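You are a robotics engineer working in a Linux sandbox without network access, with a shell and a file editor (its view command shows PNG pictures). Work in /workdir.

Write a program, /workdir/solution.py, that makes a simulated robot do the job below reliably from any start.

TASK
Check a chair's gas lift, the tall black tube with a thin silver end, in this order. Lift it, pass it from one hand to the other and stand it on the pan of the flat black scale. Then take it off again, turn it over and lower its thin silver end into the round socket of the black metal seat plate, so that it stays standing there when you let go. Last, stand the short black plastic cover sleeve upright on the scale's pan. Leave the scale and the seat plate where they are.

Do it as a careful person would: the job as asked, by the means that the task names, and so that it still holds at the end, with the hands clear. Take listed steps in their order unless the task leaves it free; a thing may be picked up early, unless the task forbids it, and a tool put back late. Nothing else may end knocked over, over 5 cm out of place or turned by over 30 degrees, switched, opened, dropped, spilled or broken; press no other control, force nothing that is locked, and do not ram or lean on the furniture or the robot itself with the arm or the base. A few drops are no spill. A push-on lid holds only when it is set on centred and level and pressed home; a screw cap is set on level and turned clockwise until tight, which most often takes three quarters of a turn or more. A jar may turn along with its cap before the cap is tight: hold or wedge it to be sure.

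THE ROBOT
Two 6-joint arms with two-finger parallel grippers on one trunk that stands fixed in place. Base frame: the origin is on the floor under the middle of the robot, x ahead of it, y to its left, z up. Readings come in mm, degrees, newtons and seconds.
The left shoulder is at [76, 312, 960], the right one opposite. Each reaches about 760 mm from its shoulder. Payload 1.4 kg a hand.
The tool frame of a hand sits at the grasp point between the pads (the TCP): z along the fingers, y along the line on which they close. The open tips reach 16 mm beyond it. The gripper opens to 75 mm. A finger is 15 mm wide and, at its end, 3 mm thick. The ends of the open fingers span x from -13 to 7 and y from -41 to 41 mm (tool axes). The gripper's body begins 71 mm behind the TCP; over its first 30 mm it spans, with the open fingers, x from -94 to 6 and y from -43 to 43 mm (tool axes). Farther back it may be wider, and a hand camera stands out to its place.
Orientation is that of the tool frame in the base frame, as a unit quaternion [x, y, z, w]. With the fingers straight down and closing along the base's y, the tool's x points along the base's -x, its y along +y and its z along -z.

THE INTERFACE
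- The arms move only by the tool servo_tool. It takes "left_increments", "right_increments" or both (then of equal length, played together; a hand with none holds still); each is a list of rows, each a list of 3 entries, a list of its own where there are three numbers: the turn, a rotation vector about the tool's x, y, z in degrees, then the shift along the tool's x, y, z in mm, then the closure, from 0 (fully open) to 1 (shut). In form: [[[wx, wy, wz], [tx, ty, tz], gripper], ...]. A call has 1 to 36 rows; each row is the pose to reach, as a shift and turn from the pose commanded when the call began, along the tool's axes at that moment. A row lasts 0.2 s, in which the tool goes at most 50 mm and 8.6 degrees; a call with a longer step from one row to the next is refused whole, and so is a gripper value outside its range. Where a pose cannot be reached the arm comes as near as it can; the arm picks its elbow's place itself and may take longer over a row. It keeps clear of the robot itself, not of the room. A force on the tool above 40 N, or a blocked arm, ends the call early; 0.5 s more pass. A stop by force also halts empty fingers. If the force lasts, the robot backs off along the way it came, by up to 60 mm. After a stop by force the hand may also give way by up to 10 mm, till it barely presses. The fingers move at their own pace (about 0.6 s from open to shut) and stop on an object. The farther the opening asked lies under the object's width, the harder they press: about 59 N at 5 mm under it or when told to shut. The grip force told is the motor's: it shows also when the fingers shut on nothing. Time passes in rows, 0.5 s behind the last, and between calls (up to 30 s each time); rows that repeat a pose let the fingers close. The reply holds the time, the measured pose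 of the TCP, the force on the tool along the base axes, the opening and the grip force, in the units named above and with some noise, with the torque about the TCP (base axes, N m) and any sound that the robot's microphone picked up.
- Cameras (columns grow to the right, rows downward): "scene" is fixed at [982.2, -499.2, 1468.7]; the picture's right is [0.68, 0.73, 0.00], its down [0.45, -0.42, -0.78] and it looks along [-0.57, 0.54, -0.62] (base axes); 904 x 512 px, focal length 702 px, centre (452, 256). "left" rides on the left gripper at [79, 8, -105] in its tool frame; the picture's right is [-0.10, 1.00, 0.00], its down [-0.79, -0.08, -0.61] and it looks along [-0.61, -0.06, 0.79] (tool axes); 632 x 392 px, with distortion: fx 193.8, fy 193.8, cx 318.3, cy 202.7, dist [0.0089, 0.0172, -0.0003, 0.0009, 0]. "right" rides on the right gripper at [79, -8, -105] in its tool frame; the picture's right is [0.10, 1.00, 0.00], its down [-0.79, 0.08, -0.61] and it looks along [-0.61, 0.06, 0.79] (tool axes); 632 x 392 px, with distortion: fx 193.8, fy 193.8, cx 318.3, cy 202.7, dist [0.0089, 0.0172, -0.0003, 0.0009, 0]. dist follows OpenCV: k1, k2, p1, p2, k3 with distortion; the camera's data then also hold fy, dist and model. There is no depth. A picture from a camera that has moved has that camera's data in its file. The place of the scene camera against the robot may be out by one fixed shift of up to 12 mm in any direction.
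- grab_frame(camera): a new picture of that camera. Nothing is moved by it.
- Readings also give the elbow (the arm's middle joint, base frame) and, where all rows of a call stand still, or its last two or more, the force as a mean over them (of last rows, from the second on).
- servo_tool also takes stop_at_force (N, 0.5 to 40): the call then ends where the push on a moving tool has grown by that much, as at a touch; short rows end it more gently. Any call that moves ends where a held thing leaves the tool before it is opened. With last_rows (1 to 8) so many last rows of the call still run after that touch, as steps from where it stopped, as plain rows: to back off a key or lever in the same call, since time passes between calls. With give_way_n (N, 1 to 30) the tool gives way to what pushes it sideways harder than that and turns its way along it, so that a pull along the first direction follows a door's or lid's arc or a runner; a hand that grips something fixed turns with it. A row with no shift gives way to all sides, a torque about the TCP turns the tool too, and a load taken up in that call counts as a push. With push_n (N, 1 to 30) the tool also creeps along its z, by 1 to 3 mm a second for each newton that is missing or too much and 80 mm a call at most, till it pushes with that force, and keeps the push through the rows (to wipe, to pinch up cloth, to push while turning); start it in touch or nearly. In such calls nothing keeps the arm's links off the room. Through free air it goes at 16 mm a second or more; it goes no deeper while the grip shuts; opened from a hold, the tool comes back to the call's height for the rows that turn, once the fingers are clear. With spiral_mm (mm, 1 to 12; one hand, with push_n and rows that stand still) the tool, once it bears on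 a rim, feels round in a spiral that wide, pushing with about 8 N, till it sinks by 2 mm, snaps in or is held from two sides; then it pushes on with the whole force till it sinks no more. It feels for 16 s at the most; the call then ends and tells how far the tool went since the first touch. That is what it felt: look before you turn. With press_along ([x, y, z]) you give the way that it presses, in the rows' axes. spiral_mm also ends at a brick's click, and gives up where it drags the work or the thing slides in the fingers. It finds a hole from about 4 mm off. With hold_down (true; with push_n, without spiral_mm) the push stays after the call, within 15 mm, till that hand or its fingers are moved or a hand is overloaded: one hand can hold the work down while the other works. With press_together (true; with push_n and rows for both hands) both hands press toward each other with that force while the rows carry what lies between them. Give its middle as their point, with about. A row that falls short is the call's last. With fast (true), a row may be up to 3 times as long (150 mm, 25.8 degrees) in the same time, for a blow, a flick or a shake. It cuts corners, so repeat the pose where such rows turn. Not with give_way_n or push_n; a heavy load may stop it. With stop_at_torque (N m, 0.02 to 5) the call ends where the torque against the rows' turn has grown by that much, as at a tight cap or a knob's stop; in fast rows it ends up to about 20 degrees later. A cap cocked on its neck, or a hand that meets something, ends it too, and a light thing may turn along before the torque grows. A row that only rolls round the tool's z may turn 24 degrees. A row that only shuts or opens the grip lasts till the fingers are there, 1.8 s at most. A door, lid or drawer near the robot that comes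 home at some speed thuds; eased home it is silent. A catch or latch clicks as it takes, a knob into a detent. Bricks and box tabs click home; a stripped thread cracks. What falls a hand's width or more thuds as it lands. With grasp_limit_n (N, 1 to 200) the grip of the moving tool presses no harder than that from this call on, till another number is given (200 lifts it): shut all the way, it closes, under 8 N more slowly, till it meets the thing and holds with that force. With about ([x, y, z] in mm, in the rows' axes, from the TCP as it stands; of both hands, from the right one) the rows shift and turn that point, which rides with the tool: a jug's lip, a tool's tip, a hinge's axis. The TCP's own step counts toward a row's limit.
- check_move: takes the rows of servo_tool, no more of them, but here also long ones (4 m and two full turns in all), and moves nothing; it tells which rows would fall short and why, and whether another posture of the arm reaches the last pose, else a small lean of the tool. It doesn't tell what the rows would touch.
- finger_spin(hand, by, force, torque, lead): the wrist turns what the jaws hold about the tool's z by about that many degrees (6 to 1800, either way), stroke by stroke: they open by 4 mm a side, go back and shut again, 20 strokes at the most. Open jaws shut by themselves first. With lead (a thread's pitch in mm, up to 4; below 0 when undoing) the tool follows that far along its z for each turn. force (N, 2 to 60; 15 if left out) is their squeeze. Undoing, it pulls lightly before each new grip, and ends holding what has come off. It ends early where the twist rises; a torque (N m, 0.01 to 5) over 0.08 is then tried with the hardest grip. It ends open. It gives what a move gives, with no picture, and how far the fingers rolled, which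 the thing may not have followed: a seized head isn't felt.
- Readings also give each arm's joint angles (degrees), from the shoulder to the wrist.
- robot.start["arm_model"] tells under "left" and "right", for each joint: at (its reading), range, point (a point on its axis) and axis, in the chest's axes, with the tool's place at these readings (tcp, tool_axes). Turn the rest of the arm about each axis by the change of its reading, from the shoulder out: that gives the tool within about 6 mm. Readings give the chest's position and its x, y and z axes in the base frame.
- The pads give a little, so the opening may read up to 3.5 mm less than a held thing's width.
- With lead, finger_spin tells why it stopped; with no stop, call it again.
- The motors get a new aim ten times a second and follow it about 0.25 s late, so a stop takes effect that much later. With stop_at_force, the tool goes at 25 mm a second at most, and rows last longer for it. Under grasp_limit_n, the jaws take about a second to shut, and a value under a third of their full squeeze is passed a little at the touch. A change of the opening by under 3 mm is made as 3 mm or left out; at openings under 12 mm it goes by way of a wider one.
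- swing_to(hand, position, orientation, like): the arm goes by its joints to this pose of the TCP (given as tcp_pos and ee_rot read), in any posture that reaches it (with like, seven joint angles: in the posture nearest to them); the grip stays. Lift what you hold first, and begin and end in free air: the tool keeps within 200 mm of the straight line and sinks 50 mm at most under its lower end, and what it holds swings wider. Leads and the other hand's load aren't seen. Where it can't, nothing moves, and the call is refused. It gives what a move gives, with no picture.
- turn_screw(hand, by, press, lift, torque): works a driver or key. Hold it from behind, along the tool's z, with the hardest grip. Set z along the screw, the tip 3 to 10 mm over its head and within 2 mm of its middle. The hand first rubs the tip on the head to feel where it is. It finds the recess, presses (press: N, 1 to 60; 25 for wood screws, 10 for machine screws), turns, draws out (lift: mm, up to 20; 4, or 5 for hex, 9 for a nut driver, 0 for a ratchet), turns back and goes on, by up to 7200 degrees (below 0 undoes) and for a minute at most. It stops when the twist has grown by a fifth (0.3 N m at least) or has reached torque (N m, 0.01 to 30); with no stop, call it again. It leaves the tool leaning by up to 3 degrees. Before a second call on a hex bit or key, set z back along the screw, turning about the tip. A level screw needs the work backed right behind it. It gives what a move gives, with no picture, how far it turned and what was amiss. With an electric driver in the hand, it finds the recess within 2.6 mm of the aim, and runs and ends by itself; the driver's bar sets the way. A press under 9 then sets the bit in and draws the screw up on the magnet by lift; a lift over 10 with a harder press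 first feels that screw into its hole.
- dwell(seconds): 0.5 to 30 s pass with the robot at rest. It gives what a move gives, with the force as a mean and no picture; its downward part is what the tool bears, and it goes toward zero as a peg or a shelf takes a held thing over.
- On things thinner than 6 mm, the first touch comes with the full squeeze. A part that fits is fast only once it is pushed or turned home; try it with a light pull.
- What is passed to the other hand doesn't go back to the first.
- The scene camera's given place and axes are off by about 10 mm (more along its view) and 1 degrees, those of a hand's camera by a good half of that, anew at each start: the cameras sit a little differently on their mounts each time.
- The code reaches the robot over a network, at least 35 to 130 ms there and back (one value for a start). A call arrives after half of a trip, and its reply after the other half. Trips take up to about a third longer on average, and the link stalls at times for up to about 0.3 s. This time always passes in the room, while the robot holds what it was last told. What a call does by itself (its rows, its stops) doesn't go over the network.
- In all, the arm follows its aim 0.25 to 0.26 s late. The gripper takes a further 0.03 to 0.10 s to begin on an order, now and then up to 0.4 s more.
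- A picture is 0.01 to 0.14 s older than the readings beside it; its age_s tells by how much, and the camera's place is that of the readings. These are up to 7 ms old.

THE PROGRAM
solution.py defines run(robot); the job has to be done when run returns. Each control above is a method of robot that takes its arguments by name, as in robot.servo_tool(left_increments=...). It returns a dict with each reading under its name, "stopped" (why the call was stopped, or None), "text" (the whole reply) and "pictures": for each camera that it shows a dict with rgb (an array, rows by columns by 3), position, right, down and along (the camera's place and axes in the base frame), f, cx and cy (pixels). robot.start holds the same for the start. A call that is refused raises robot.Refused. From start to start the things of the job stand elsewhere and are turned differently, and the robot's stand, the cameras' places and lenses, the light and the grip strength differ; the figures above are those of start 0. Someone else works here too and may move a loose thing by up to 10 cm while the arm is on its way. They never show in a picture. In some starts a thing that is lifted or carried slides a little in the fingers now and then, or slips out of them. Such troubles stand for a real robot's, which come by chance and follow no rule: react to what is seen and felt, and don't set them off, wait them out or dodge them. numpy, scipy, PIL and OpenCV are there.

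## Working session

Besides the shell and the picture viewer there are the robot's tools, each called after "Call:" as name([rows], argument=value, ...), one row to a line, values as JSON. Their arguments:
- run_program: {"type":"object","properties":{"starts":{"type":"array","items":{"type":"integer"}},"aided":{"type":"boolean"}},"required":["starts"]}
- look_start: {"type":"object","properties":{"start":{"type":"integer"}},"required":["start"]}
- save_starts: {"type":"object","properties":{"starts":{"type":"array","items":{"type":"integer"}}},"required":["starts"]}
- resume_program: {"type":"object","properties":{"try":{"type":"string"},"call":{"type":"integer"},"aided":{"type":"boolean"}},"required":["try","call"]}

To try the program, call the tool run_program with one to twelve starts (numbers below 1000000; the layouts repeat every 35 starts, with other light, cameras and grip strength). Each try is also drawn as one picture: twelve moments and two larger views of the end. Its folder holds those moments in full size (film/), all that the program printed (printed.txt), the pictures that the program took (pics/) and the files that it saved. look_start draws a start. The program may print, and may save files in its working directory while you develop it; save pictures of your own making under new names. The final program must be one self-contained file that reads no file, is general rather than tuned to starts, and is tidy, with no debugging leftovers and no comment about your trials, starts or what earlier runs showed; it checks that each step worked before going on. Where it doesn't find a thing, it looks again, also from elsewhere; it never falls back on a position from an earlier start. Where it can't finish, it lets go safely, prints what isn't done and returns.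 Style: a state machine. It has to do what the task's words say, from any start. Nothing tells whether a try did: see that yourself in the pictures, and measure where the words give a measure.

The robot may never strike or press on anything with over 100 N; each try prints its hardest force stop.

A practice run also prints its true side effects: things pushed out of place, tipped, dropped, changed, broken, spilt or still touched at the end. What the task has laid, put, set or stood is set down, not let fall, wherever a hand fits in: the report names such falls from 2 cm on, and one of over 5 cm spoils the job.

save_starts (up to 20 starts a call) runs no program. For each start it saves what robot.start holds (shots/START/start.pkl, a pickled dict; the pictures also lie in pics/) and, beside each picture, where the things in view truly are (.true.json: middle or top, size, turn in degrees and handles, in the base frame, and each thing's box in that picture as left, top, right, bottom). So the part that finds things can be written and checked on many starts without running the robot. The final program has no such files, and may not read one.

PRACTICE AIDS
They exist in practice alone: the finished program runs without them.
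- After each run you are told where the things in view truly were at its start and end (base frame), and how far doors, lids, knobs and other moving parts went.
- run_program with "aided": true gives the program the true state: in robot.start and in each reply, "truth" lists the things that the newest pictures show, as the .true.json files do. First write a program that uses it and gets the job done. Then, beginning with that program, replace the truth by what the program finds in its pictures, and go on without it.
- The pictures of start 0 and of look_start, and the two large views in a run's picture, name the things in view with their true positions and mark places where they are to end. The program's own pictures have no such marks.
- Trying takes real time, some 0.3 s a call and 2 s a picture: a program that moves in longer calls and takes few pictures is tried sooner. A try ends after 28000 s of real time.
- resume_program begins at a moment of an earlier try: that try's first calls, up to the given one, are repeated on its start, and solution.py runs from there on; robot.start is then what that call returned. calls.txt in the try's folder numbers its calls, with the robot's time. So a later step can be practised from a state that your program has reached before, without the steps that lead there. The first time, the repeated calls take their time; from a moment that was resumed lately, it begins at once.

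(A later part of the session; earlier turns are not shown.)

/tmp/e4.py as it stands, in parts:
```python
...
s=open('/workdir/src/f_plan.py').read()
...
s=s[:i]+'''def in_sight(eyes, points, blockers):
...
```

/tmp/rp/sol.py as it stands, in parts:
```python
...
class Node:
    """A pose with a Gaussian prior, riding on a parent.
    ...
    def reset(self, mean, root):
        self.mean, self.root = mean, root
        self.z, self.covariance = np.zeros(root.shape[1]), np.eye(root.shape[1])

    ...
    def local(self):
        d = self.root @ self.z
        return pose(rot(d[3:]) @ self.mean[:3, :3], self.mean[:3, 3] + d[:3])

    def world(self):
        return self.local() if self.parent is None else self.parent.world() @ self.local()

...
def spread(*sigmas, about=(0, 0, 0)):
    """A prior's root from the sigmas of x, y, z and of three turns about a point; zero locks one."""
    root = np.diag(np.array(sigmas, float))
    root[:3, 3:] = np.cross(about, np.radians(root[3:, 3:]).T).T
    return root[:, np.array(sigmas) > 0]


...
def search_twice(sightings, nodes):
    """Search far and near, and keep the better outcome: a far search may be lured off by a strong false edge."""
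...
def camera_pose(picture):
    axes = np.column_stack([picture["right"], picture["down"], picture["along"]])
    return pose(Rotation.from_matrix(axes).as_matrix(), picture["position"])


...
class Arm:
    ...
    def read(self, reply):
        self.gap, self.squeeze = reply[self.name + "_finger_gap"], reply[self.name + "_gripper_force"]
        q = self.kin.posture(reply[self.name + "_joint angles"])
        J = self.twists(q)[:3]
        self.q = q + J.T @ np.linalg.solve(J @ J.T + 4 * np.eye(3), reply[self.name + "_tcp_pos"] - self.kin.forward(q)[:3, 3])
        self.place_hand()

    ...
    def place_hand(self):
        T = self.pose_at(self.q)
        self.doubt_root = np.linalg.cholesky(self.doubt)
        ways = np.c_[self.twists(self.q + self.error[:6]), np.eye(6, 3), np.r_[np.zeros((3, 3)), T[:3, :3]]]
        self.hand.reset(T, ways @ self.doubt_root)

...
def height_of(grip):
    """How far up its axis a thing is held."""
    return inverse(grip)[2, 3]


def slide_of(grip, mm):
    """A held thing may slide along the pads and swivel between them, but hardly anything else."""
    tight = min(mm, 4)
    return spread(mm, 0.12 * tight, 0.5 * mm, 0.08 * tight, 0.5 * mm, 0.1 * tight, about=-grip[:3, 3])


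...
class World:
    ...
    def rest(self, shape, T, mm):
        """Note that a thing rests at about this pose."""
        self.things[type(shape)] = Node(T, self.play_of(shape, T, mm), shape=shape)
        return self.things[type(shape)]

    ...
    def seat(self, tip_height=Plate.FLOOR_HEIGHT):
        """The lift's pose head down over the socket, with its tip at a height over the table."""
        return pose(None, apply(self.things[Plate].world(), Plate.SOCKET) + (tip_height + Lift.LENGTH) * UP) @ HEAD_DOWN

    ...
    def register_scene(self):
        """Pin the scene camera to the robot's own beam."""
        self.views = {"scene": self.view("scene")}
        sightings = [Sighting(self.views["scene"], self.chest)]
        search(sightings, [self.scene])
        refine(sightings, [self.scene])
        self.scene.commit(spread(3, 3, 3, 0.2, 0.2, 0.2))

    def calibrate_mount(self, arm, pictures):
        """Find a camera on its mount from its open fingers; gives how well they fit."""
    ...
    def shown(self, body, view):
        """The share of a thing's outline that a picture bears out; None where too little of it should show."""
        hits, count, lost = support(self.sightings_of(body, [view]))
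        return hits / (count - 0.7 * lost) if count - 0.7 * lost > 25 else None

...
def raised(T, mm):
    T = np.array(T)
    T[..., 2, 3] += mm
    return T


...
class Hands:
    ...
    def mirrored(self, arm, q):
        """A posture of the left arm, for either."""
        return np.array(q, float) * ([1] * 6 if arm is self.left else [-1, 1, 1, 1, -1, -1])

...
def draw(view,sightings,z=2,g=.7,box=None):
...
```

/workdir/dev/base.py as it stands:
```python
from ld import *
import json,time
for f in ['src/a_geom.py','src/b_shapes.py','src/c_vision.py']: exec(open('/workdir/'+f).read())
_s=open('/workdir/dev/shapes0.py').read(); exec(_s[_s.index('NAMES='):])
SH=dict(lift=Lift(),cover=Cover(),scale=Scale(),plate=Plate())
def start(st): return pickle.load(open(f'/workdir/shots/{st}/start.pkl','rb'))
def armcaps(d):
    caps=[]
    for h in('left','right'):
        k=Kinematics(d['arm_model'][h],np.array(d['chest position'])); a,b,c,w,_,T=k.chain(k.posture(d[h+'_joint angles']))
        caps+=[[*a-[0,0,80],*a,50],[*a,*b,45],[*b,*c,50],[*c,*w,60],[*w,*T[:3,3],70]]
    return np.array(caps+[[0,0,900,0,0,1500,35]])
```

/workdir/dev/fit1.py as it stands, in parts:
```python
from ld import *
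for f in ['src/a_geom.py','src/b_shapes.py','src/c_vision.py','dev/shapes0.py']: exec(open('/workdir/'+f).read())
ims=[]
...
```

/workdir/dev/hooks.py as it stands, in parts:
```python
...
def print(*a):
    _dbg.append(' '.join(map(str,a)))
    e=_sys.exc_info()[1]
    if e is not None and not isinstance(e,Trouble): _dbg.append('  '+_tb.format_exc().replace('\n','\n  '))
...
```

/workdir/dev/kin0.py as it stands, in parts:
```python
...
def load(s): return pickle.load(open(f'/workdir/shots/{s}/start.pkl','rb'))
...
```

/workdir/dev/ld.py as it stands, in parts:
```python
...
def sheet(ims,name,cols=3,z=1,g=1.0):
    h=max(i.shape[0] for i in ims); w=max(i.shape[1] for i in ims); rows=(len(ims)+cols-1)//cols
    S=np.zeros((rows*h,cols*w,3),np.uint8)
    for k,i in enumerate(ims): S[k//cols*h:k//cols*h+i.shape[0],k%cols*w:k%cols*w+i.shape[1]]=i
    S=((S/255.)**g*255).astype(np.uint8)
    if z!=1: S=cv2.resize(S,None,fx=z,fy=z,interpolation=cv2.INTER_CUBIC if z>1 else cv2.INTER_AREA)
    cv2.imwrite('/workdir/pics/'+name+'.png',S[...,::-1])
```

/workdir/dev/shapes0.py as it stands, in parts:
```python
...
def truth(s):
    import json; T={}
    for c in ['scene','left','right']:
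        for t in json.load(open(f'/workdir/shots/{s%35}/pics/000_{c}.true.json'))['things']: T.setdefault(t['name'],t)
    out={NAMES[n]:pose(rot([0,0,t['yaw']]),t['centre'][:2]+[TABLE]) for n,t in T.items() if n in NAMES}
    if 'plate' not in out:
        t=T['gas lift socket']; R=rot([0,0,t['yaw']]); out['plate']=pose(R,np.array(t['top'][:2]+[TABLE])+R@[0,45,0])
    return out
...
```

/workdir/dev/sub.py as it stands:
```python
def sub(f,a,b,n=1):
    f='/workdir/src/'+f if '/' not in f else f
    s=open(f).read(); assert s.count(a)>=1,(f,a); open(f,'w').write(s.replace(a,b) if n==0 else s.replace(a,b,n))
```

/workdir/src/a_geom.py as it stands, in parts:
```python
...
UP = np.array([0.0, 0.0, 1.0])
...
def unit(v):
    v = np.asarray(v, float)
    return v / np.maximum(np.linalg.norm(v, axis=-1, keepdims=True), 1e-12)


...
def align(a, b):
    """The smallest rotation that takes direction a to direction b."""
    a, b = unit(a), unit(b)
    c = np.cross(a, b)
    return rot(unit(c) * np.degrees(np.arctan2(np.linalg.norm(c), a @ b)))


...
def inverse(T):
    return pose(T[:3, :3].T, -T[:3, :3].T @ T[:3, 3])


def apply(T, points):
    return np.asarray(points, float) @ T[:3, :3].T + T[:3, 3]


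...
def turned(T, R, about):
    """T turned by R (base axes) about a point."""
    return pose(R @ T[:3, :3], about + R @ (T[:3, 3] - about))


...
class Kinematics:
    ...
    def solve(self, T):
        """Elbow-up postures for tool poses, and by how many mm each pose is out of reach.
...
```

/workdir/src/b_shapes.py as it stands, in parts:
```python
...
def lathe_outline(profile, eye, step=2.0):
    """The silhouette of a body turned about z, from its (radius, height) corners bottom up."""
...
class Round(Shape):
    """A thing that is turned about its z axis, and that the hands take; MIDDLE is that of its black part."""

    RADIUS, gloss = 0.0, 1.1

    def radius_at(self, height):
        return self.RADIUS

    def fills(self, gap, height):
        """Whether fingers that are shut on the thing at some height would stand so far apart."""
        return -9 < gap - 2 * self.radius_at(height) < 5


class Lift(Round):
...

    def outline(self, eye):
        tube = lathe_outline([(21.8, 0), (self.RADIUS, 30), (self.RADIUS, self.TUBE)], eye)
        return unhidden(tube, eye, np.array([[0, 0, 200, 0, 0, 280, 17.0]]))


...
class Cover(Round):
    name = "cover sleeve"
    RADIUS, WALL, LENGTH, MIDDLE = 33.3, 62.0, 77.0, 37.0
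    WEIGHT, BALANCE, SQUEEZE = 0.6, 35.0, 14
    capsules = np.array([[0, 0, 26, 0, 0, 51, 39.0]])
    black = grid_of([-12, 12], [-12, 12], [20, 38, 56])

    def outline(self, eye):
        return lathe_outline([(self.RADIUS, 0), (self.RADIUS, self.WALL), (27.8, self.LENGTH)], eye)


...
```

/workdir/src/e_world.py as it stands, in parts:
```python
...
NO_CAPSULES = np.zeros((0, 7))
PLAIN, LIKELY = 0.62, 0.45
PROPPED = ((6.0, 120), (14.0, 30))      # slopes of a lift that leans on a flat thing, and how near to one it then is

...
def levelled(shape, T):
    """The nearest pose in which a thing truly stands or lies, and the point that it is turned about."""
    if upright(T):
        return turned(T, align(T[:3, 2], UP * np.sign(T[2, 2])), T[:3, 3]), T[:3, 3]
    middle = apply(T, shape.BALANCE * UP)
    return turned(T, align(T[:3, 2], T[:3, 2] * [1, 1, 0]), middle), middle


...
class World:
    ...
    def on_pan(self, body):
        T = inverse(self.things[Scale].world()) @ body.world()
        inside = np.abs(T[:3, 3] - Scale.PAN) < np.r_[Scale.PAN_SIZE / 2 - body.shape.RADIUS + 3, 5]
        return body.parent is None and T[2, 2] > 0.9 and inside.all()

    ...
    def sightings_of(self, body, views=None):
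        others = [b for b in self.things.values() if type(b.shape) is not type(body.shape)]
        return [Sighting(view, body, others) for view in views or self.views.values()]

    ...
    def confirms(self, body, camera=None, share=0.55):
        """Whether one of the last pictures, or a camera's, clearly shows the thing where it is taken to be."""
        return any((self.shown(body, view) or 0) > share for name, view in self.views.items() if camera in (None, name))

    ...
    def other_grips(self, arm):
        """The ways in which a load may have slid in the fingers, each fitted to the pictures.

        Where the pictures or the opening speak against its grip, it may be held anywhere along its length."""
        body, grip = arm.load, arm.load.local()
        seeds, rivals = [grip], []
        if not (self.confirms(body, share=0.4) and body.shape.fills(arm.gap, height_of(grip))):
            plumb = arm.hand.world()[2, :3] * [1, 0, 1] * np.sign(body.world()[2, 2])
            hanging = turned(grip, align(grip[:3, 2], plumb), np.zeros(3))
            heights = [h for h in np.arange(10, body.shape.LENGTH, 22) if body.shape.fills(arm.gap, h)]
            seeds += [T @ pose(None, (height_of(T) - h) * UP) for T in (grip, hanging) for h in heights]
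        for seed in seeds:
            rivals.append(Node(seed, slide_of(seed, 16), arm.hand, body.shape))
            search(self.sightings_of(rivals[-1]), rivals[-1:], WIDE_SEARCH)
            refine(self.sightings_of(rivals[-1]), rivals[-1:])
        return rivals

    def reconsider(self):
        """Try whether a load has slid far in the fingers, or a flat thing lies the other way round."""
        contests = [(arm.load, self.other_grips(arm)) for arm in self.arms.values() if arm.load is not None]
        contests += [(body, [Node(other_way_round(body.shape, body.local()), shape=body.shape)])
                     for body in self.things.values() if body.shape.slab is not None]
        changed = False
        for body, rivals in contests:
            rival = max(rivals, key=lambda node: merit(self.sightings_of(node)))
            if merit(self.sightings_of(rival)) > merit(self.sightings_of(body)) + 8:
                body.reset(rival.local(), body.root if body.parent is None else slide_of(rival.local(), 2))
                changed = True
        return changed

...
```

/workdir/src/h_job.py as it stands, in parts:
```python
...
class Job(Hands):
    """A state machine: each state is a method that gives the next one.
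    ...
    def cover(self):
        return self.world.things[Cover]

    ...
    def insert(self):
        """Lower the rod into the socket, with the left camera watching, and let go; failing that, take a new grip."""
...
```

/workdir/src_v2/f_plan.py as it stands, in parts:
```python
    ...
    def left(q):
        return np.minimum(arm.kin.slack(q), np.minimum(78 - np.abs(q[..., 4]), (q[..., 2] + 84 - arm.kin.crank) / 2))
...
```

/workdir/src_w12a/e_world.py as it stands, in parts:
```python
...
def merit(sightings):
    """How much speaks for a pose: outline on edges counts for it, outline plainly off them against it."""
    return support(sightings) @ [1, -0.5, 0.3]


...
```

```bash
cd /workdir && sed -n 1,290p src/c_vision.py
```

```text
# ---------------------------------------------------------------- fitting outlines to pictures

EDGE_BIAS = np.array([0.5, 0.15, 0.15])
WIDE_SEARCH = ((7, 1.1), (4, 0.7), (4, 0.35), (2, 0.2), (2, 0.08))


class Node:
    """A pose with a Gaussian prior, riding on a parent.

    The columns of root are the one-sigma ways it may deviate: a shift in mm, then a turn in
    degrees about its own origin, both in the parent's axes."""

    def __init__(self, mean, root=None, parent=None, shape=None):
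        self.parent, self.shape = parent, shape
        self.reset(mean, np.zeros((6, 0)) if root is None else root)

    def reset(self, mean, root):
        self.mean, self.root = mean, root
        self.z, self.covariance = np.zeros(root.shape[1]), np.eye(root.shape[1])

    def commit(self, drift):
        """Make the fitted pose the prior, with its doubt and a drift (a root) on top."""
        variances, ways = np.linalg.eigh(self.root @ self.covariance @ self.root.T + drift @ drift.T)
        keep = variances > 1e-8
        self.reset(self.local(), ways[:, keep] * np.sqrt(variances[keep]))

    def measured(self, point, height, sigma):
        """Take in that a point which rides on this node is at some height."""
        h = self.motion(point[None])[0, 2]
        gain = self.covariance @ h / (h @ self.covariance @ h + sigma ** 2)
        self.z, self.covariance = self.z + gain * (height - point[2]), self.covariance - np.outer(gain, h @ self.covariance)

    def local(self):
        d = self.root @ self.z
        return pose(rot(d[3:]) @ self.mean[:3, :3], self.mean[:3, 3] + d[:3])

    def world(self):
        return self.local() if self.parent is None else self.parent.world() @ self.local()

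    def rides_on(self, other):
        return self is other or (self.parent is not None and self.parent.rides_on(other))

    def motion(self, points):
        """How points that ride on this node move with each of its unknowns."""
        axes = np.eye(3) if self.parent is None else self.parent.world()[:3, :3]
        shift, turn = axes @ self.root[:3], np.radians(axes @ self.root[3:])
        arm = points - self.world()[:3, 3]
        return shift + np.cross(turn.T[None], arm[:, None]).transpose(0, 2, 1)


def spread(*sigmas, about=(0, 0, 0)):
    """A prior's root from the sigmas of x, y, z and of three turns about a point; zero locks one."""
    root = np.diag(np.array(sigmas, float))
    root[:3, 3:] = np.cross(about, np.radians(root[3:, 3:]).T).T
    return root[:, np.array(sigmas) > 0]


def segment_distance(a, b, c, d):
    """Distances between segments ab and cd (broadcast)."""
    u, v, w = b - a, d - c, a - c
    uu, vv = np.maximum((u * u).sum(-1), 1e-9), np.maximum((v * v).sum(-1), 1e-9)
    uv, uw, vw = (u * v).sum(-1), (u * w).sum(-1), (v * w).sum(-1)
    s = np.clip((uv * vw - vv * uw) / np.maximum(uu * vv - uv * uv, 1e-6), 0, 1)
    t = np.clip((uv * s + vw) / vv, 0, 1)
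    s = np.clip((uv * t - uw) / uu, 0, 1)
    return np.linalg.norm(w + s[..., None] * u - t[..., None] * v, axis=-1)


def moved_capsules(T, capsules):
    """Capsules are rows of two end points and a radius."""
    return np.c_[apply(T, capsules[:, :3]), apply(T, capsules[:, 3:6]), capsules[:, 6]]


def capsule_distance(moving, fixed):
    """Distances from each moving capsule to the nearest fixed one."""
    m = moving[..., None, :]
    if len(fixed) == 0:
        return np.full(moving.shape[:-1], np.inf)
    return (segment_distance(m[..., :3], m[..., 3:6], fixed[:, :3], fixed[:, 3:6]) - m[..., 6] - fixed[:, 6]).min(-1)


class View:
    """One picture, the node of its camera and what is known to stand in the way."""

    BINS = 24

    def __init__(self, picture, node, blockers=None):
        self.node, self.rgb = node, np.asarray(picture["rgb"])[..., :3]
        self.blockers = np.zeros((0, 7)) if blockers is None else blockers
        self.focal = np.array([picture["f"], picture.get("fy", picture["f"])], float)
        self.centre = np.array([picture["cx"], picture["cy"]], float) - 0.5
        self.dist = np.array(picture.get("dist", np.zeros(5)), float)
        grey = self.rgb.astype(np.float32) @ np.float32([0.5, 0.4, 0.1])
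        self.grey, self.light = cv2.GaussianBlur(grey, (0, 0), 0.6), cv2.GaussianBlur(grey ** 2, (0, 0), 0.6)
        self.size, self.dark = np.array(self.grey.shape[::-1]), 0.55 * np.percentile(self.grey, 70)
        self.clear = np.zeros(self.grey.shape, np.uint8)
        self.clear[3:-3, 3:-3] = 1
        self.maps = {}

    def eye(self):
        return self.node.world()[:3, 3]

    def pixels(self, local):
        """Pixels of points given in the camera's axes."""
        xy = np.clip(local[..., :2] / np.maximum(local[..., 2:], 1e-3), -4, 4)
        if self.dist.any():
            k1, k2, p1, p2, k3 = self.dist
            x, y = xy[..., 0], xy[..., 1]
            r = x * x + y * y
            xy = np.stack([x * k + 2 * p1 * x * y + p2 * (r + 2 * x * x),
                           y * k + 2 * p2 * x * y + p1 * (r + 2 * y * y)], -1)
        return np.where(local[..., 2:] > 5, xy * self.focal + self.centre, -1e4)

    def project(self, points):
        return self.pixels(apply(inverse(self.node.world()), points))

    def index(self, uv):
        ij = np.clip(np.rint(uv), 0, self.size - 1).astype(np.intp)
        return ij[..., 1], ij[..., 0]

    def frames(self, points):
        return self.clear[self.index(self.project(points))] > 0

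    def sees(self, points, blockers=None):
        """Which points lie in the picture with nothing known in front of them."""
        seen = self.frames(points)
        caps = self.blockers if blockers is None else np.r_[self.blockers, blockers]
        if len(caps) and seen.any():
            d = segment_distance(self.eye(), points[seen][:, None], caps[:, :3], caps[:, 3:6])
            seen[seen] = (d > caps[:, 6]).all(1)
        return seen

    def normals(self, points, tangents, outward):
        """Pixels of outline points and the outline's outward normals in the picture."""
        uv = self.project(points)
        t = unit(self.project(points + 0.2 * tangents) - uv)
        n = np.stack([t[..., 1], -t[..., 0]], -1)
        return uv, n * np.sign((n * (self.project(points + 0.2 * outward) - uv)).sum(-1, keepdims=True))

    def bins(self, normals):
        return np.rint(np.arctan2(normals[..., 1], normals[..., 0]) / (2 * np.pi) * self.BINS).astype(int) % self.BINS

    def edge_map(self, reach):
        """For each direction, how near each pixel is to an edge that gets brighter that way."""
        if reach not in self.maps:
            level = np.log(cv2.GaussianBlur(self.grey, (0, 0), 0.7) + 25)
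            gx, gy = (cv2.Sobel(level, cv2.CV_32F, *d) / 8 for d in ((1, 0), (0, 1)))
            size = np.hypot(gx, gy) + 1e-6
            strength = size ** 2 / (size ** 2 + 0.07 ** 2)
            disc = cv2.getStructuringElement(cv2.MORPH_ELLIPSE, (2 * reach - 1,) * 2)
            layers = []
            for a in np.arange(self.BINS) * 2 * np.pi / self.BINS:
                match = np.exp(14 * ((gx * np.float32(np.cos(a)) + gy * np.float32(np.sin(a))) / size - 1))
                layer = cv2.dilate(cv2.GaussianBlur(strength * match, (0, 0), 0.8), disc)
                layers.append((cv2.GaussianBlur(layer, (0, 0), 0.6 * reach) * 255).astype(np.uint8) * self.clear)
            self.maps[reach] = np.array(layers)
        return self.maps[reach]

    def find_edges(self, uv, n, reach, either=False):
        """Offsets along the normals to the likeliest edge within reach, and how clear each is."""
        steps = np.arange(-reach - 1, reach + 1.1, 0.5)
        line = uv[:, None] + steps[:, None] * n[:, None]
        side = np.stack([-n[:, 1], n[:, 0]], -1)[:, None]
        profile = sum(cv2.remap(self.light, (line + k * side).astype(np.float32), None, cv2.INTER_LINEAR,
                                borderMode=cv2.BORDER_REPLICATE) for k in (-1, 0, 1)) / 3
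        slope = profile[:, 2:] - profile[:, :-2]
        slope = np.abs(slope) if either else slope
        contrast = 0.6 * slope / (profile[:, 1:-1] + 1500)
        mid = slope[:, 1:-1]
        peak = (mid >= slope[:, :-2]) & (mid > slope[:, 2:]) & (mid > 0)
        clarity = contrast[:, 1:-1] ** 2 / (contrast[:, 1:-1] ** 2 + 0.07 ** 2) * peak
        best = (clarity * np.exp(-0.4 * (steps[2:-2] / reach) ** 2)).argmax(1)
        i = np.arange(len(uv))
        a, b, c = slope[i, best], slope[i, best + 1], slope[i, best + 2]
        fine = np.clip(0.5 * (a - c) / np.minimum(a - 2 * b + c, -1e-6), -0.5, 0.5)
        return steps[2:-2][best] + 0.5 * fine, clarity[i, best]


class Sighting:
    """The outline of one body in one view."""

    def __init__(self, view, body, others=()):
        self.view, self.body, self.others = view, body, others

    def trace(self):
        """Work out which outline points should show, about two pixels apart."""
        view, T = self.view, self.body.world()
        local, tangents, outward = self.body.shape.outline(apply(inverse(T), view.eye()))
        points, tangents = apply(T, local), tangents @ T[:3, :3].T
        uv, n = view.normals(points, tangents, outward @ T[:3, :3].T)
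        if isinstance(self.body.shape, Fingers):
            keep = np.ones(len(uv), bool)
        else:
            keep = view.sees(points, np.concatenate(
                [np.zeros((0, 7))] + [moved_capsules(o.world(), o.shape.capsules) for o in self.others]))
        cells = (np.floor(uv / 2.5) @ [1, 4096]) * 8 + view.bins(n) // 4
        keep &= np.isin(np.arange(len(uv)), np.unique(cells, return_index=True)[1])
        self.local, self.uv, self.n = local[keep], uv[keep], n[keep]
        return len(self.local)

    def measure(self, reach):
        self.edge, self.clarity = np.zeros((0, 2)), np.zeros(0)
        if self.trace():
            offset, self.clarity = self.view.find_edges(self.uv, self.n, reach, self.body.shape.either_way)
            self.edge = self.uv + offset[:, None] * self.n

    def flow(self, nodes):
        """Pixels of the outline points and how they move with the unknowns of the nodes."""
        points = apply(self.body.world(), self.local)
        uv = self.view.project(points[None] + 0.1 * np.eye(4, 3, -1)[:, None])
        slope = (uv[1:] - uv[0]).transpose(1, 2, 0) / 0.1
        parts = [(int(self.body.rides_on(k)) - int(self.view.node.rides_on(k))) for k in nodes]
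        return uv[0], np.concatenate([sign * slope @ k.motion(points) if sign else np.zeros((len(points), 2, len(k.z)))
                                      for sign, k in zip(parts, nodes)], 2)

    def support(self):
        """How many outline points lie on an edge, how many should show, and how many are lost in the dark."""
        self.measure(2)
        distance = np.linalg.norm(apply(self.body.world(), self.local) - self.view.eye(), axis=1)
        slack = np.clip(self.body.shape.gloss * self.view.focal[0] / distance, 0.8, 1.4)
        hits = np.minimum(self.clarity * 2, 1) * np.exp(-0.5 * ((self.edge - self.uv) ** 2).sum(1) / slack ** 2)
        sides = [self.view.grey[self.view.index(self.uv + step * self.n)] for step in (-3, 3)]
        return hits.sum(), len(hits), (1 - hits) @ (np.maximum(*sides) < self.view.dark)


def support(sightings):
    return np.sum([s.support() for s in sightings], axis=0)


def merit(sightings):
    """How much speaks for a pose: outline on edges counts for it, outline plainly off them against it."""
    return support(sightings) @ [1, -0.5, 0.3]


def advance(nodes, step):
    for node in nodes:
        node.z, step = node.z + step[:len(node.z)], step[len(node.z):]


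def refine(sightings, nodes, reaches=(5, 3, 2, 2)):
    """Pull the nodes onto the edges; each is left with the covariance of its unknowns.

    A whole outline may look swollen or shifted by a part of a pixel, and that is allowed for."""
    for reach in reaches:
        for s in sightings:
            s.measure(reach)
        for _ in range(3):
            z = np.concatenate([k.z for k in nodes])
            H, g = np.eye(len(z)), -z
            for s in sightings:
                if len(s.local):
                    uv, flow = s.flow(nodes)
                    J, miss = np.einsum("ni,nik->nk", s.n, flow), ((s.edge - uv) * s.n).sum(1)
                    w = s.clarity / (1 + (miss / (0.35 * reach)) ** 2) ** 2 / (0.35 * reach) ** 2
                    bias = EDGE_BIAS * np.c_[np.ones(len(w)), s.n]
                    both = np.c_[J, miss].T * w
                    sums = both @ np.c_[J, miss] - both @ bias @ np.linalg.solve((bias.T * w) @ bias + np.eye(3), (both @ bias).T)
                    H, g = H + sums[:-1, :-1], g + sums[:-1, -1]
            advance(nodes, np.linalg.solve(H, g))
    covariance, ends = np.linalg.inv(H), np.cumsum([len(k.z) for k in nodes])
    for node, end in zip(nodes, ends):
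        node.covariance = covariance[end - len(node.z):end, end - len(node.z):end]


def search(sightings, nodes, rounds=((4, 1.0), (4, 0.45), (2, 0.25), (2, 0.1)), tries=2500):
    """Look through the nodes' priors for where the outlines lie best on edges."""
    random = np.random.default_rng(0)
    for reach, width in rounds:
        live = [s for s in sightings if s.trace()]
        if not live:
            return
        z = np.concatenate([k.z for k in nodes])
        steps = random.normal(size=(tries, len(z))) * width * random.uniform(0.3, 1.3, (tries, 1))
        steps[0] = 0
        score = -0.5 * ((z + steps) ** 2).sum(1)
        for s in live:
            stride = len(s.local) // 90 + 1
            uv, flow = (a[::stride] for a in s.flow(nodes))
            rows, cols = s.view.index(uv + (flow @ steps.T).transpose(2, 0, 1))
            score += s.view.edge_map(reach)[s.view.bins(s.n[::stride]), rows, cols].sum(1) * stride / 255
        advance(nodes, steps[score.argmax()])


def search_twice(sightings, nodes):
    """Search far and near, and keep the better outcome: a far search may be lured off by a strong false edge."""
    start, outcomes = np.concatenate([k.z for k in nodes]), []
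    for rounds in (WIDE_SEARCH, WIDE_SEARCH[2:]):
```

Call:
save_starts(starts=[250])

```text
shots/250: start.pkl, pics/000_scene.true.json, pics/000_right.true.json, pics/000_left.true.json
```

```bash
cd /workdir && cp -r src src_w13a && ls runs/043_start250/pics/*.png | tail -36 | head -14 | xargs -n1 basename | tr '\n' ' '; cat dev/ld.py; grep -n -A12 "^def truth" dev/shapes0.py; cat dev/drop.py; cat dev/hooks.py; cat dev/rec.py; sed -n '/^def draw/,$p' dev/shapes0.py; sed -n '/^def blackness/,/^def scan/p' src/c_vision.py
```

```text
151_left.png 152_right.png 156_scene.png 157_left.png 158_right.png 161_scene.png 162_right.png 166_scene.png 167_left.png 169_scene.png 170_left.png 172_scene.png 173_left.png 175_scene.png import pickle,glob,numpy as np,cv2
np.set_printoptions(precision=2,suppress=True,linewidth=170)
def load(run):
    f=glob.glob(f'/workdir/runs/{run}*/**/log.pkl',recursive=True)[0]; return pickle.load(open(f,'rb'))
def pics(log): return [(i,c,p) for i,(n,k,o,t) in enumerate(log) for c,p in o['pictures'].items()]
def sheet(ims,name,cols=3,z=1,g=1.0):
    h=max(i.shape[0] for i in ims); w=max(i.shape[1] for i in ims); rows=(len(ims)+cols-1)//cols
    S=np.zeros((rows*h,cols*w,3),np.uint8)
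    for k,i in enumerate(ims): S[k//cols*h:k//cols*h+i.shape[0],k%cols*w:k%cols*w+i.shape[1]]=i
    S=((S/255.)**g*255).astype(np.uint8)
    if z!=1: S=cv2.resize(S,None,fx=z,fy=z,interpolation=cv2.INTER_CUBIC if z>1 else cv2.INTER_AREA)
    cv2.imwrite('/workdir/pics/'+name+'.png',S[...,::-1])
36:def truth(s):
37-    import json; T={}
38-    for c in ['scene','left','right']:
39-        for t in json.load(open(f'/workdir/shots/{s%35}/pics/000_{c}.true.json'))['things']: T.setdefault(t['name'],t)
40-    out={NAMES[n]:pose(rot([0,0,t['yaw']]),t['centre'][:2]+[TABLE]) for n,t in T.items() if n in NAMES}
41-    if 'plate' not in out:
42-        t=T['gas lift socket']; R=rot([0,0,t['yaw']]); out['plate']=pose(R,np.array(t['top'][:2]+[TABLE])+R@[0,45,0])
43-    return out
44-def draw(view,sightings,z=2,g=.7,box=None):
45-    a=cv2.resize(((view.rgb/255.)**g*255).astype(np.uint8),None,fx=z,fy=z,interpolation=cv2.INTER_CUBIC)
46-    for s in sightings:
47-        if s.view is view:
48-            s.measure(2)

# ---- practice only: lets a load fall once, part way through a carry
class _Dropper:
    def __init__(s,robot):
        s._r=robot; s.start=robot.start; s.Refused=robot.Refused
        s.rng=np.random.default_rng(int(abs(robot.start['left_tcp_pos'][0]*10+robot.start['right_tcp_pos'][1]*1000+robot.start['right_tcp_pos'][2]*100000)))
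        s.state=s.rng.choice(_WHEN); s.done=False
    def __getattr__(s,name): return getattr(s._r,name)
    def servo_tool(s,**k):
        keys=[x for x in k if x.endswith('increments')]; job=_job[0]
        if not s.done and job and _state[0]==s.state and len(keys)==1 and job.holder is not None and keys[0].startswith(job.holder.name) and len(k[keys[0]])>=14 and job.holder.bearing==1:
            rows=k[keys[0]]; r=int(s.rng.integers(5,len(rows)-3)); s.done=True
            s._r.servo_tool(**{keys[0]:rows[:r]+[[rows[r-1][0],rows[r-1][1],0.0]]*2})
            out=dict(s._r.servo_tool(**{keys[0]:[[[0,0,0],[0,0,0],1.0]]*4})); out['stopped']=f'INJECTED row {r} of {len(rows)}'
            return out
        return s._r.servo_tool(**k)
_WHEN=['pass_over','weigh','lay_down','insert','pass_over','weigh','lay_down','insert','lay_down']
_run0=run
def run(robot): _run0(_Dropper(robot))


def angle_between(a, b):
    return float(np.degrees(np.arccos(np.clip(unit(a) @ unit(b), -1, 1))))



# ---- development hooks
import traceback as _tb, functools as _ft, sys as _sys
np.set_printoptions(suppress=True,linewidth=200,precision=1)
import builtins as _bi
_dbg=[]
def print(*a):
    _dbg.append(' '.join(map(str,a)))
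    e=_sys.exc_info()[1]
    if e is not None and not isinstance(e,Trouble): _dbg.append('  '+_tb.format_exc().replace('\n','\n  '))
def _f(v): return '['+' '.join(f'{x:.1f}' for x in np.ravel(v))+']'
_look=World.look
def _hook_look(W,*c):
    t0=_tm.process_time(); out=_look(W,*c); r=W.robot; n=len(r.log)-1
    tr={}
    for e in r.log[-len(c)-1:]:
        for t in e[2].get('truth',[]): tr[t['name']]=t
    s=f'  L{n} '+''.join(x[0] for x in W.views)+' '+' '.join(k.name[:2]+':'+'/'.join('-' if a is None else f'{a*100:.0f}' for a in [W.shown(b,v) for v in W.views.values()]) for k,b in W.things.items())
    held=any(a.load is not None for a in W.arms.values())
    for k,name,mid in((Lift,'gas lift',145),(Cover,'gas lift cover',31)):
        if k in W.things and (k is Lift)!=(Lift in W.things and Plate in W.things and W.in_socket() and (held or W.things[Lift].parent is None and _state[0] in('take_cover','stand_cover','inspect'))):
            b=W.things[k]; T=b.world(); p=apply(T,[0,0,mid]); s+=f' | {_f(p)} t{angle_between(T[:3,2],UP):.1f}'
            if name in tr: s+=f" err {_f(p-tr[name]['centre'])} {tr[name]['tilt']}"
            if b.parent: G=inverse(b.local()); s+=f' s{G[2,3]:.0f} dip{-np.degrees(np.arcsin(G[2,2])):.0f} dep{G[:2,3]@unit(G[:2,2]):.0f}'
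            if k is Lift and T[2,2]<-.9 and Plate in W.things: s+=' tip '+_f(W.tip())
    print(s+f' {_tm.process_time()-t0:.1f}s')
    cv2.imwrite(f'v{n:03d}.jpg',np.hstack([cv2.copyMakeBorder(draw(v,W.sightings,z=1),0,512-v.rgb.shape[0],0,0,0) for v in W.views.values()])[...,::-1])
    return out
World.look=_hook_look
def _wrap(cls,name,after=None,before=None):
    f=getattr(cls,name)
    @_ft.wraps(f)
    def g(s,*a,**k):
        if before: before(s,*a)
        out=f(s,*a,**k)
        if after: after(s,out,*a)
        return out
    setattr(cls,name,g)
def _pose_err(a,T): H=a.hand.world(); return _f(H[:3,3]-T[:3,3])+_f(rotvec(H[:3,:3]@T[:3,:3].T))
def _tip(a):
    if a.load is not None and isinstance(a.load.shape,Lift) and a.load.world()[2,2]<-.9: return ' tip '+_f(_job[0].world.tip())
    return ''
_wrap(Arm,'line',lambda a,o,T,*r:print(f'  {len(a.robot.log)-1} line',a.name[0],_pose_err(a,T)+_tip(a)))
_wrap(Arm,'insist',lambda a,o,c:print(f'  {len(a.robot.log)-1} insist',a.name[0],a.robot.log[-1][0],a.robot.log[-1][2].get('stopped'),_f(a.q-c)))
_wrap(Arm,'grip',lambda a,o,c:print(f'  {len(a.robot.log)-1} grip',a.name[0],c,a.gap))
_wrap(Arm,'follow',lambda a,o,p,mm=28,*r:mm>20 and print(f'  {len(a.robot.log)-1} go',a.name[0],len(p),np.round(p[-1]).astype(int).tolist(),_pose_err(a,a.pose_at(p[-1]))))
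_wrap(Hands,'hold_for',lambda s,o,a,*r:print('  hold',a.name,round(o[0],1),None if o[1] is None else _f(inverse(o[1])[:3,3])+f' dip {-np.degrees(np.arcsin(inverse(o[1])[2,2])):.0f}'))
_wrap(World,'find',lambda s,o,sh,*r:print('  find',sh.name,round(o[0],2),_f(o[1][:3,3])+_f(o[1][:3,2])))
_wrap(World,'reconsider',lambda s,o:o and print('  reconsidered'))
_wrap(World,'calibrate_mount',lambda s,o,a,v:print('  mount',a.name,round(o,2),_f(a.mount.root@a.mount.z)))
_state=['']; _job=[None]
def _enter(s,n):
    _state[0]=n; print('STATE',n,len(s.left.robot.log)-1,'t',max(e[2].get('t',0) for e in s.left.robot.log))
for _n in 'survey search chart take_lift pass_over weigh stand_aside lay_down insert fetch_cover unseat take_cover stand_cover inspect recover drag_lift lay_cover_down check_load give_up'.split():
    _wrap(Job,_n,before=lambda s,_n=_n:_enter(s,_n))
def run(robot):
    robot=Recorder(robot); job=None
    try:
        job=_job[0]=Job(robot); job.run()
    except Exception: print('EXC',_tb.format_exc().splitlines()[-1]); print('  '+_tb.format_exc().replace('\n','\n  '))
    finally:
        robot.save()
        if job:
            W=job.world; cv2.imwrite('bare.png',W.bare.T[::-1,::-1].astype(np.uint8)*255)
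            for a in job.arms: print(' ',a.name,'law',_f(a.law.T*10),'err',_f(a.error))
        open('dbg.txt','w').write('\n'.join(_dbg)+'\n')
        _bi.print('\n'.join(l[:110] for l in _dbg if not l.startswith((' ','STATE'))).replace('The gas lift is weighed and stands in the socket; the cover sleeve stands on the scale.','OK')[-600:])

# ---- development recorder
import pickle as _pk, time as _tm
class Recorder:
    def __init__(s, robot):
        s._r = robot; s.start = robot.start; s.Refused = robot.Refused; s.log = [('start', {}, s._slim(robot.start), None)]; s.tag=None
    def _slim(s, out):
        o = {k: v for k, v in out.items() if k != 'pictures'}
        o['pictures'] = {}
        for c, p in dict(out.get('pictures') or {}).items():
            o['pictures'][c] = dict(p)
        return o
    def __getattr__(s, name):
        f = getattr(s._r, name)
        def g(*a, **k):
            t=_tm.time(); out = f(*a, **k)
            o = s._slim(out); o['real']=_tm.time()-t
            s.log.append((name, k, o, s.tag))
            return out
        return g
    def save(s, name='log.pkl'):
        _pk.dump(s.log, open(name, 'wb'))
def draw(view,sightings,z=2,g=.7,box=None):
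    a=cv2.resize(((view.rgb/255.)**g*255).astype(np.uint8),None,fx=z,fy=z,interpolation=cv2.INTER_CUBIC)
    for s in sightings:
        if s.view is view:
            s.measure(2)
            for u,e,c in zip(s.uv,s.edge,s.clarity):
                ok=np.linalg.norm(u-e)<1 and c>.25
                cv2.circle(a,tuple(((u+.5)*z*16-8).astype(int)),12,(0,255,0) if ok else (255,0,0),-1,cv2.LINE_AA,4)
    return a if box is None else a[box[1]*z:box[3]*z,box[0]*z:box[2]*z]
def blackness(view, body):
    """The share of a body's black faces that is clearly darker than the table round it."""
    T = body.world()
    points = apply(T, body.shape.black)
    points = points[view.sees(points)]
    ring = turn_about(2, np.arange(0, 360, 10))[:, :, 0] * np.tile([120, 200], 18)[:, None] + [T[0, 3], T[1, 3], TABLE]
    ring = ring[view.sees(ring)]
    if len(points) == 0 or len(ring) == 0:
        return 0.0
    table = np.percentile(view.grey[view.index(view.project(ring))], 65)
    return float(np.mean(view.grey[view.index(view.project(points))] < 0.7 * table))


def scan(view, shape, rests, area, ground, count=8, step=8.0, tile=128.0):
```

```bash
cd /workdir && cat > dev/t250.py <<'E'
"""Offline: the looks of try 043_start250 from the taking of the sleeve on."""
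from base import *
import sys
from PIL import Image
for f in sorted(glob.glob('/workdir/src/[d-h]_*.py')): exec(open(f).read())
D='/workdir/runs/043_start250/pics/'
def pic(n,c):
    p=json.load(open(f'{D}{n:03d}_{c}.json')); p['rgb']=np.array(Image.open(f'{D}{n:03d}_{c}.png').convert('RGB')); return p
class Stub:
    class Refused(Exception): pass
    def __init__(s): s.start=start(250); s.next={'scene':s.start['pictures']['scene']}
    def grab_frame(s,camera): return {'pictures':{camera:s.next[camera]}}
def show(W,tag):
    b=W.things.get(Cover); 
    if b is None: return print(tag,'forgotten')
    T=b.world(); s=f'{tag} shown '+'/'.join('-' if a is None else f'{a*100:.0f}' for a in [W.shown(b,v) for v in W.views.values()])+f' mid {apply(T,31*UP).round(1)} tilt {np.degrees(np.arccos(T[2,2])):.1f}'
    if b.parent: G=inverse(b.local()); s+=f' s{G[2,3]:.0f} dip{-np.degrees(np.arcsin(G[2,2])):.0f} dep{G[:2,3]@unit(G[:2,2]):.0f}'
    print(s,flush=True)
def setup():
    r=Stub(); J=Job(r); W=J.world; W.register_scene()
    for k,T in truth(250).items(): W.rest(SH[k],T,2)
    for a in J.arms: W.calibrate_mount(a,[r.start['pictures'][a.name]])
    r.next=dict(r.start['pictures']); W.look('left','right')
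    W.rest(SH['lift'],W.seat(),1); J.right.q=J.mirrored(J.right,J.PARKED); J.right.place_hand()
    return J,W,r
def look(J,n,cams=('left',),gap=None):
    r,W=J.robot,J.world; r.next={c:pic(n+i,c) for i,c in enumerate(('scene',)+cams)}
    for c in cams:
        a=W.arms[c]; a.q=a.kin.solve(camera_pose(r.next[c])@inverse(a.nominal_mount))[0]; a.place_hand()
    if gap: J.left.gap=gap
    t=time.process_time(); out=W.look(*cams); show(W,f'{n} {[m.name for m in out]} {time.process_time()-t:.1f}s')
    return np.hstack([cv2.copyMakeBorder(draw(v,W.sightings,z=1),0,512-v.rgb.shape[0],0,0,0) for v in list(W.views.values())[:2]])[100:450,350:1450]
def taken(J):
    W=J.world
    for n in (166,169,172,175): look(J,n)
    arm,body=J.left,J.cover; grip=inverse(arm.hand.world())@body.world()
    grip=turned(grip,align(grip[:3,2],grip[:3,2]*[1,0,1]),apply(grip,height_of(grip)*UP)); grip[1,3]=0
    body.parent,arm.load=arm.hand,body; body.reset(grip,slide_of(grip,2.0)); show(W,'taken')
if __name__=='__main__':
    J,W,r=setup(); taken(J); gap=float(sys.argv[1]); ims=[]
    ims.append(look(J,182,('left','right'),gap)); ims.append(look(J,185,('left','right')))
    for n in (190,193,198): ims.append(look(J,n))
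    sheet(ims[1:],'a',cols=1)
E
cd dev && python3 t250.py 58
```

```text
166 [] 1.0s shown 98/92 mid [632.8  57.9 746. ] tilt 0.0
169 [] 0.5s shown 99/92 mid [632.8  57.7 746. ] tilt 0.0
172 [] 0.5s shown 94/88 mid [632.6  57.6 746. ] tilt 0.0
175 [] 0.5s shown 90/91 mid [632.6  57.8 746. ] tilt 0.0
taken shown 90/91 mid [632.5  57.6 746. ] tilt 0.2 s33 dip45 dep2
182 [] 2.0s shown 63/70/- mid [634.9  57.7 809.7] tilt 0.2 s25 dip45 dep3
185 [] 1.4s shown 63/68/- mid [634.7  57.7 809.6] tilt 0.2 s25 dip45 dep3
190 [] 1.1s shown 33/70 mid [458.1 -28.1 839.9] tilt 10.3 s26 dip48 dep3
193 [] 1.6s shown 54/93 mid [487.5 -48.3 842.5] tilt 8.1 s26 dip43 dep-10
198 [] 1.1s shown 36/93 mid [493.9 -52.  844.4] tilt 1.8 s25 dip41 dep-10
```

View /workdir/pics/a.png

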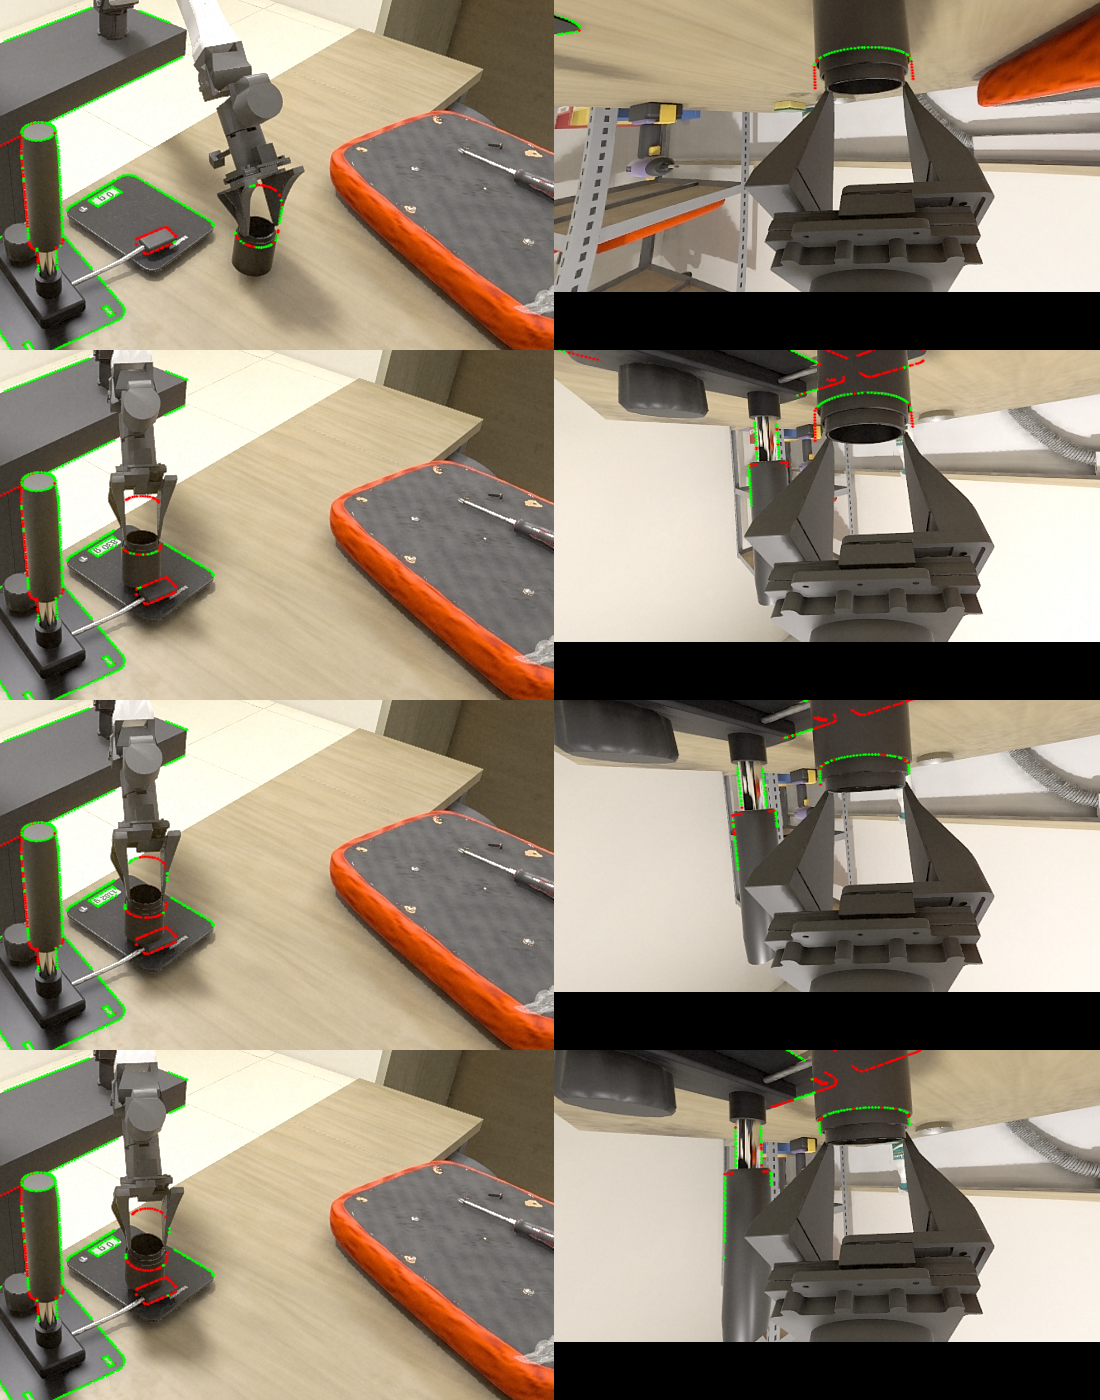

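```bash
cd /workdir && python3 - <<'E'
import sys
sys.path.insert(0,'dev')
from sub import sub
sub('b_shapes.py','''    RADIUS, gloss = 0.0, 1.1

    def radius_at(self, height):
        return self.RADIUS

''','''    gloss = 1.1

''')
sub('b_shapes.py','''    RADIUS, WALL, LENGTH, MIDDLE = 33.3, 62.0, 77.0, 37.0
''','''    RADIUS, WALL, NECK, LENGTH, MIDDLE = 33.3, 62.0, 27.8, 77.0, 37.0
''')
sub('b_shapes.py','''    def outline(self, eye):
        return lathe_outline([(self.RADIUS, 0), (self.RADIUS, self.WALL), (27.8, self.LENGTH)], eye)
''','''    def radius_at(self, height):
        return self.NECK + 1 if height > self.LENGTH else self.RADIUS

    def outline(self, eye):
        return lathe_outline([(self.RADIUS, 0), (self.RADIUS, self.WALL), (self.NECK, self.LENGTH)], eye)
''')
sub('e_world.py','''        Where the pictures or the opening speak against its grip, it may be held anywhere along its length."""
        body, grip = arm.load, arm.load.local()
        seeds, rivals = [grip], []
        if not (self.confirms(body, share=0.4) and body.shape.fills(arm.gap, height_of(grip))):
''','''        Where the pictures or the opening speak against its grip, it may be held anywhere along its length;
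        so may the cover sleeve at any time, as the rings at its top look like its foot."""
        body, grip = arm.load, arm.load.local()
        seeds, rivals = [grip], []
        if isinstance(body.shape, Cover) or not (self.confirms(body, share=0.4) and body.shape.fills(arm.gap, height_of(grip))):
''')
sub('e_world.py','''np.arange(10, body.shape.LENGTH, 22) if''','''np.arange(body.shape.LENGTH + 10, 0, -20) if''')
sub('e_world.py','''    def reconsider(self):
        """Try whether a load has slid far in the fingers, or a flat thing lies the other way round."""
''','''    def leaning(self, body):
        """The pose, if there is one, in which a standing thing fits the pictures much better when it leans."""
        rival = Node(body.local(), spread(9, 9, 6, 9, 9, 0, about=body.shape.MIDDLE * UP), shape=body.shape)
        search_twice(self.sightings_of(rival), [rival])
        gain = merit(self.sightings_of(rival)) - merit(self.sightings_of(body))
        print('   lean', round(gain), round(np.degrees(np.arccos(rival.local()[2, 2])), 1), rival.local()[:3, 3].round(), [self.shown(rival, v) for v in self.views.values()])
        return [rival] * bool(gain > 20 and rival.local()[2, 2] < PLUMB)

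    def reconsider(self):
        """Try whether a load has slid far in the fingers, a flat thing lies the other way round or the sleeve leans."""
''')
sub('e_world.py','''        changed = False
        for body, rivals in contests:
''','''        contests += [(body, rivals) for body in self.things.values()
                     if isinstance(body.shape, Cover) and self.on_pan(body) and (rivals := self.leaning(body))]
        changed = False
        for body, rivals in contests:
''')
sub('e_world.py','''PLAIN, LIKELY = 0.62, 0.45
''','''PLAIN, LIKELY, PLUMB = 0.62, 0.45, np.cos(np.radians(8))
''')
sub('e_world.py','''T[2, 2] > 0.9 and inside.all()''','''T[2, 2] > PLUMB and inside.all()''')
E
grep -n "on_pan" src/*.py; cat > dev/t250b.py <<'E'
from t250 import *
J,W,r=setup(); taken(J); gap=float(sys.argv[1]); ims=[]
ims.append(look(J,182,('left','right'),gap)); ims.append(look(J,185,('left','right')))
for n in (190,193,198): ims.append(look(J,n))
J.left.load=None; T,p=levelled(Cover(),J.cover.world()); W.rest(SH['cover'],raised(T,733-p[2]),5); J.left.gap=75
for n in (203,205,207): ims.append(look(J,n)); print(W.on_pan(J.cover))
ims.append(look(J,211,('left','right'))); print(W.on_pan(J.cover))
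sheet([ims[i] for i in (1,2,4,5)],'a',cols=1)
E
cd dev; python3 t250b.py 58; python3 t250b.py 54 | sed -n 6,8p; python3 t250b.py 62 | sed -n 6,8p; ls ../runs/*/log.pkl | wc -l; ls ../runs/*/log.pkl | tr '\n' ' '
```

```text
src/e_world.py:159:    def on_pan(self, body):
src/e_world.py:307:                     if isinstance(body.shape, Cover) and self.on_pan(body) and (rivals := self.leaning(body))]
src/h_job.py:71:        self.covered = self.covered and self.seated and world.on_pan(self.cover)
src/h_job.py:250:        self.weighed = self.weighed or self.world.on_pan(lift)
src/h_job.py:471:        return None if self.world.in_socket() and self.world.on_pan(self.cover) else self.decide
166 [] 1.0s shown 98/92 mid [632.8  57.9 746. ] tilt 0.0
169 [] 0.6s shown 99/92 mid [632.8  57.7 746. ] tilt 0.0
172 [] 0.5s shown 94/88 mid [632.6  57.6 746. ] tilt 0.0
175 [] 0.5s shown 90/91 mid [632.6  57.8 746. ] tilt 0.0
taken shown 90/91 mid [632.5  57.6 746. ] tilt 0.2 s33 dip45 dep2
182 [] 2.7s shown 99/93/- mid [635.3  57.4 746.4] tilt 0.4 s87 dip45 dep3
185 [] 2.1s shown 99/92/- mid [635.2  57.4 746.2] tilt 0.5 s87 dip45 dep4
190 [] 1.7s shown 81/81 mid [468.2 -35.6 778.7] tilt 10.7 s88 dip48 dep3
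193 [] 2.4s shown 82/82 mid [481.8 -42.8 781.6] tilt 1.9 s85 dip37 dep1
198 [] 1.7s shown 86/83 mid [483.7 -43.2 785.2] tilt 2.8 s84 dip40 dep1
203 [] 1.1s shown 60/31 mid [484.7 -57.  764. ] tilt 0.0
False
205 [] 0.7s shown 59/31 mid [484.8 -57.2 764. ] tilt 0.0
False
207 [] 0.7s shown 60/28 mid [484.8 -57.3 764. ] tilt 0.0
False
211 [] 0.8s shown 61/-/- mid [484.9 -57.4 764. ] tilt 0.0
False
182 [] 2.4s shown 99/93/- mid [635.3  57.4 746.4] tilt 0.4 s87 dip45 dep3
185 [] 1.7s shown 99/92/- mid [635.3  57.4 746.2] tilt 0.5 s87 dip45 dep4
190 [] 1.9s shown 79/82 mid [468.6 -35.4 778.5] tilt 11.8 s88 dip49 dep4
182 [] 2.8s shown 99/93/- mid [635.3  57.4 746.4] tilt 0.5 s87 dip45 dep3
185 [] 2.2s shown 99/92/- mid [635.2  57.4 746.2] tilt 0.5 s87 dip45 dep4
190 [] 2.3s shown 82/77 mid [467.8 -35.9 778.8] tilt 10.6 s88 dip48 dep3
14
../runs/003_start0/log.pkl ../runs/004_start6/log.pkl ../runs/006_start11/log.pkl ../runs/007_start5/log.pkl ../runs/009_start27/log.pkl ../runs/009_start3/log.pkl ../runs/042_start122/log.pkl ../runs/042_start126/log.pkl ../runs/042_start208/log.pkl ../runs/042_start218/log.pkl ../runs/042_start219/log.pkl ../runs/042_start221/log.pkl ../runs/042_start222/log.pkl ../runs/042_start78/log.pkl 
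```

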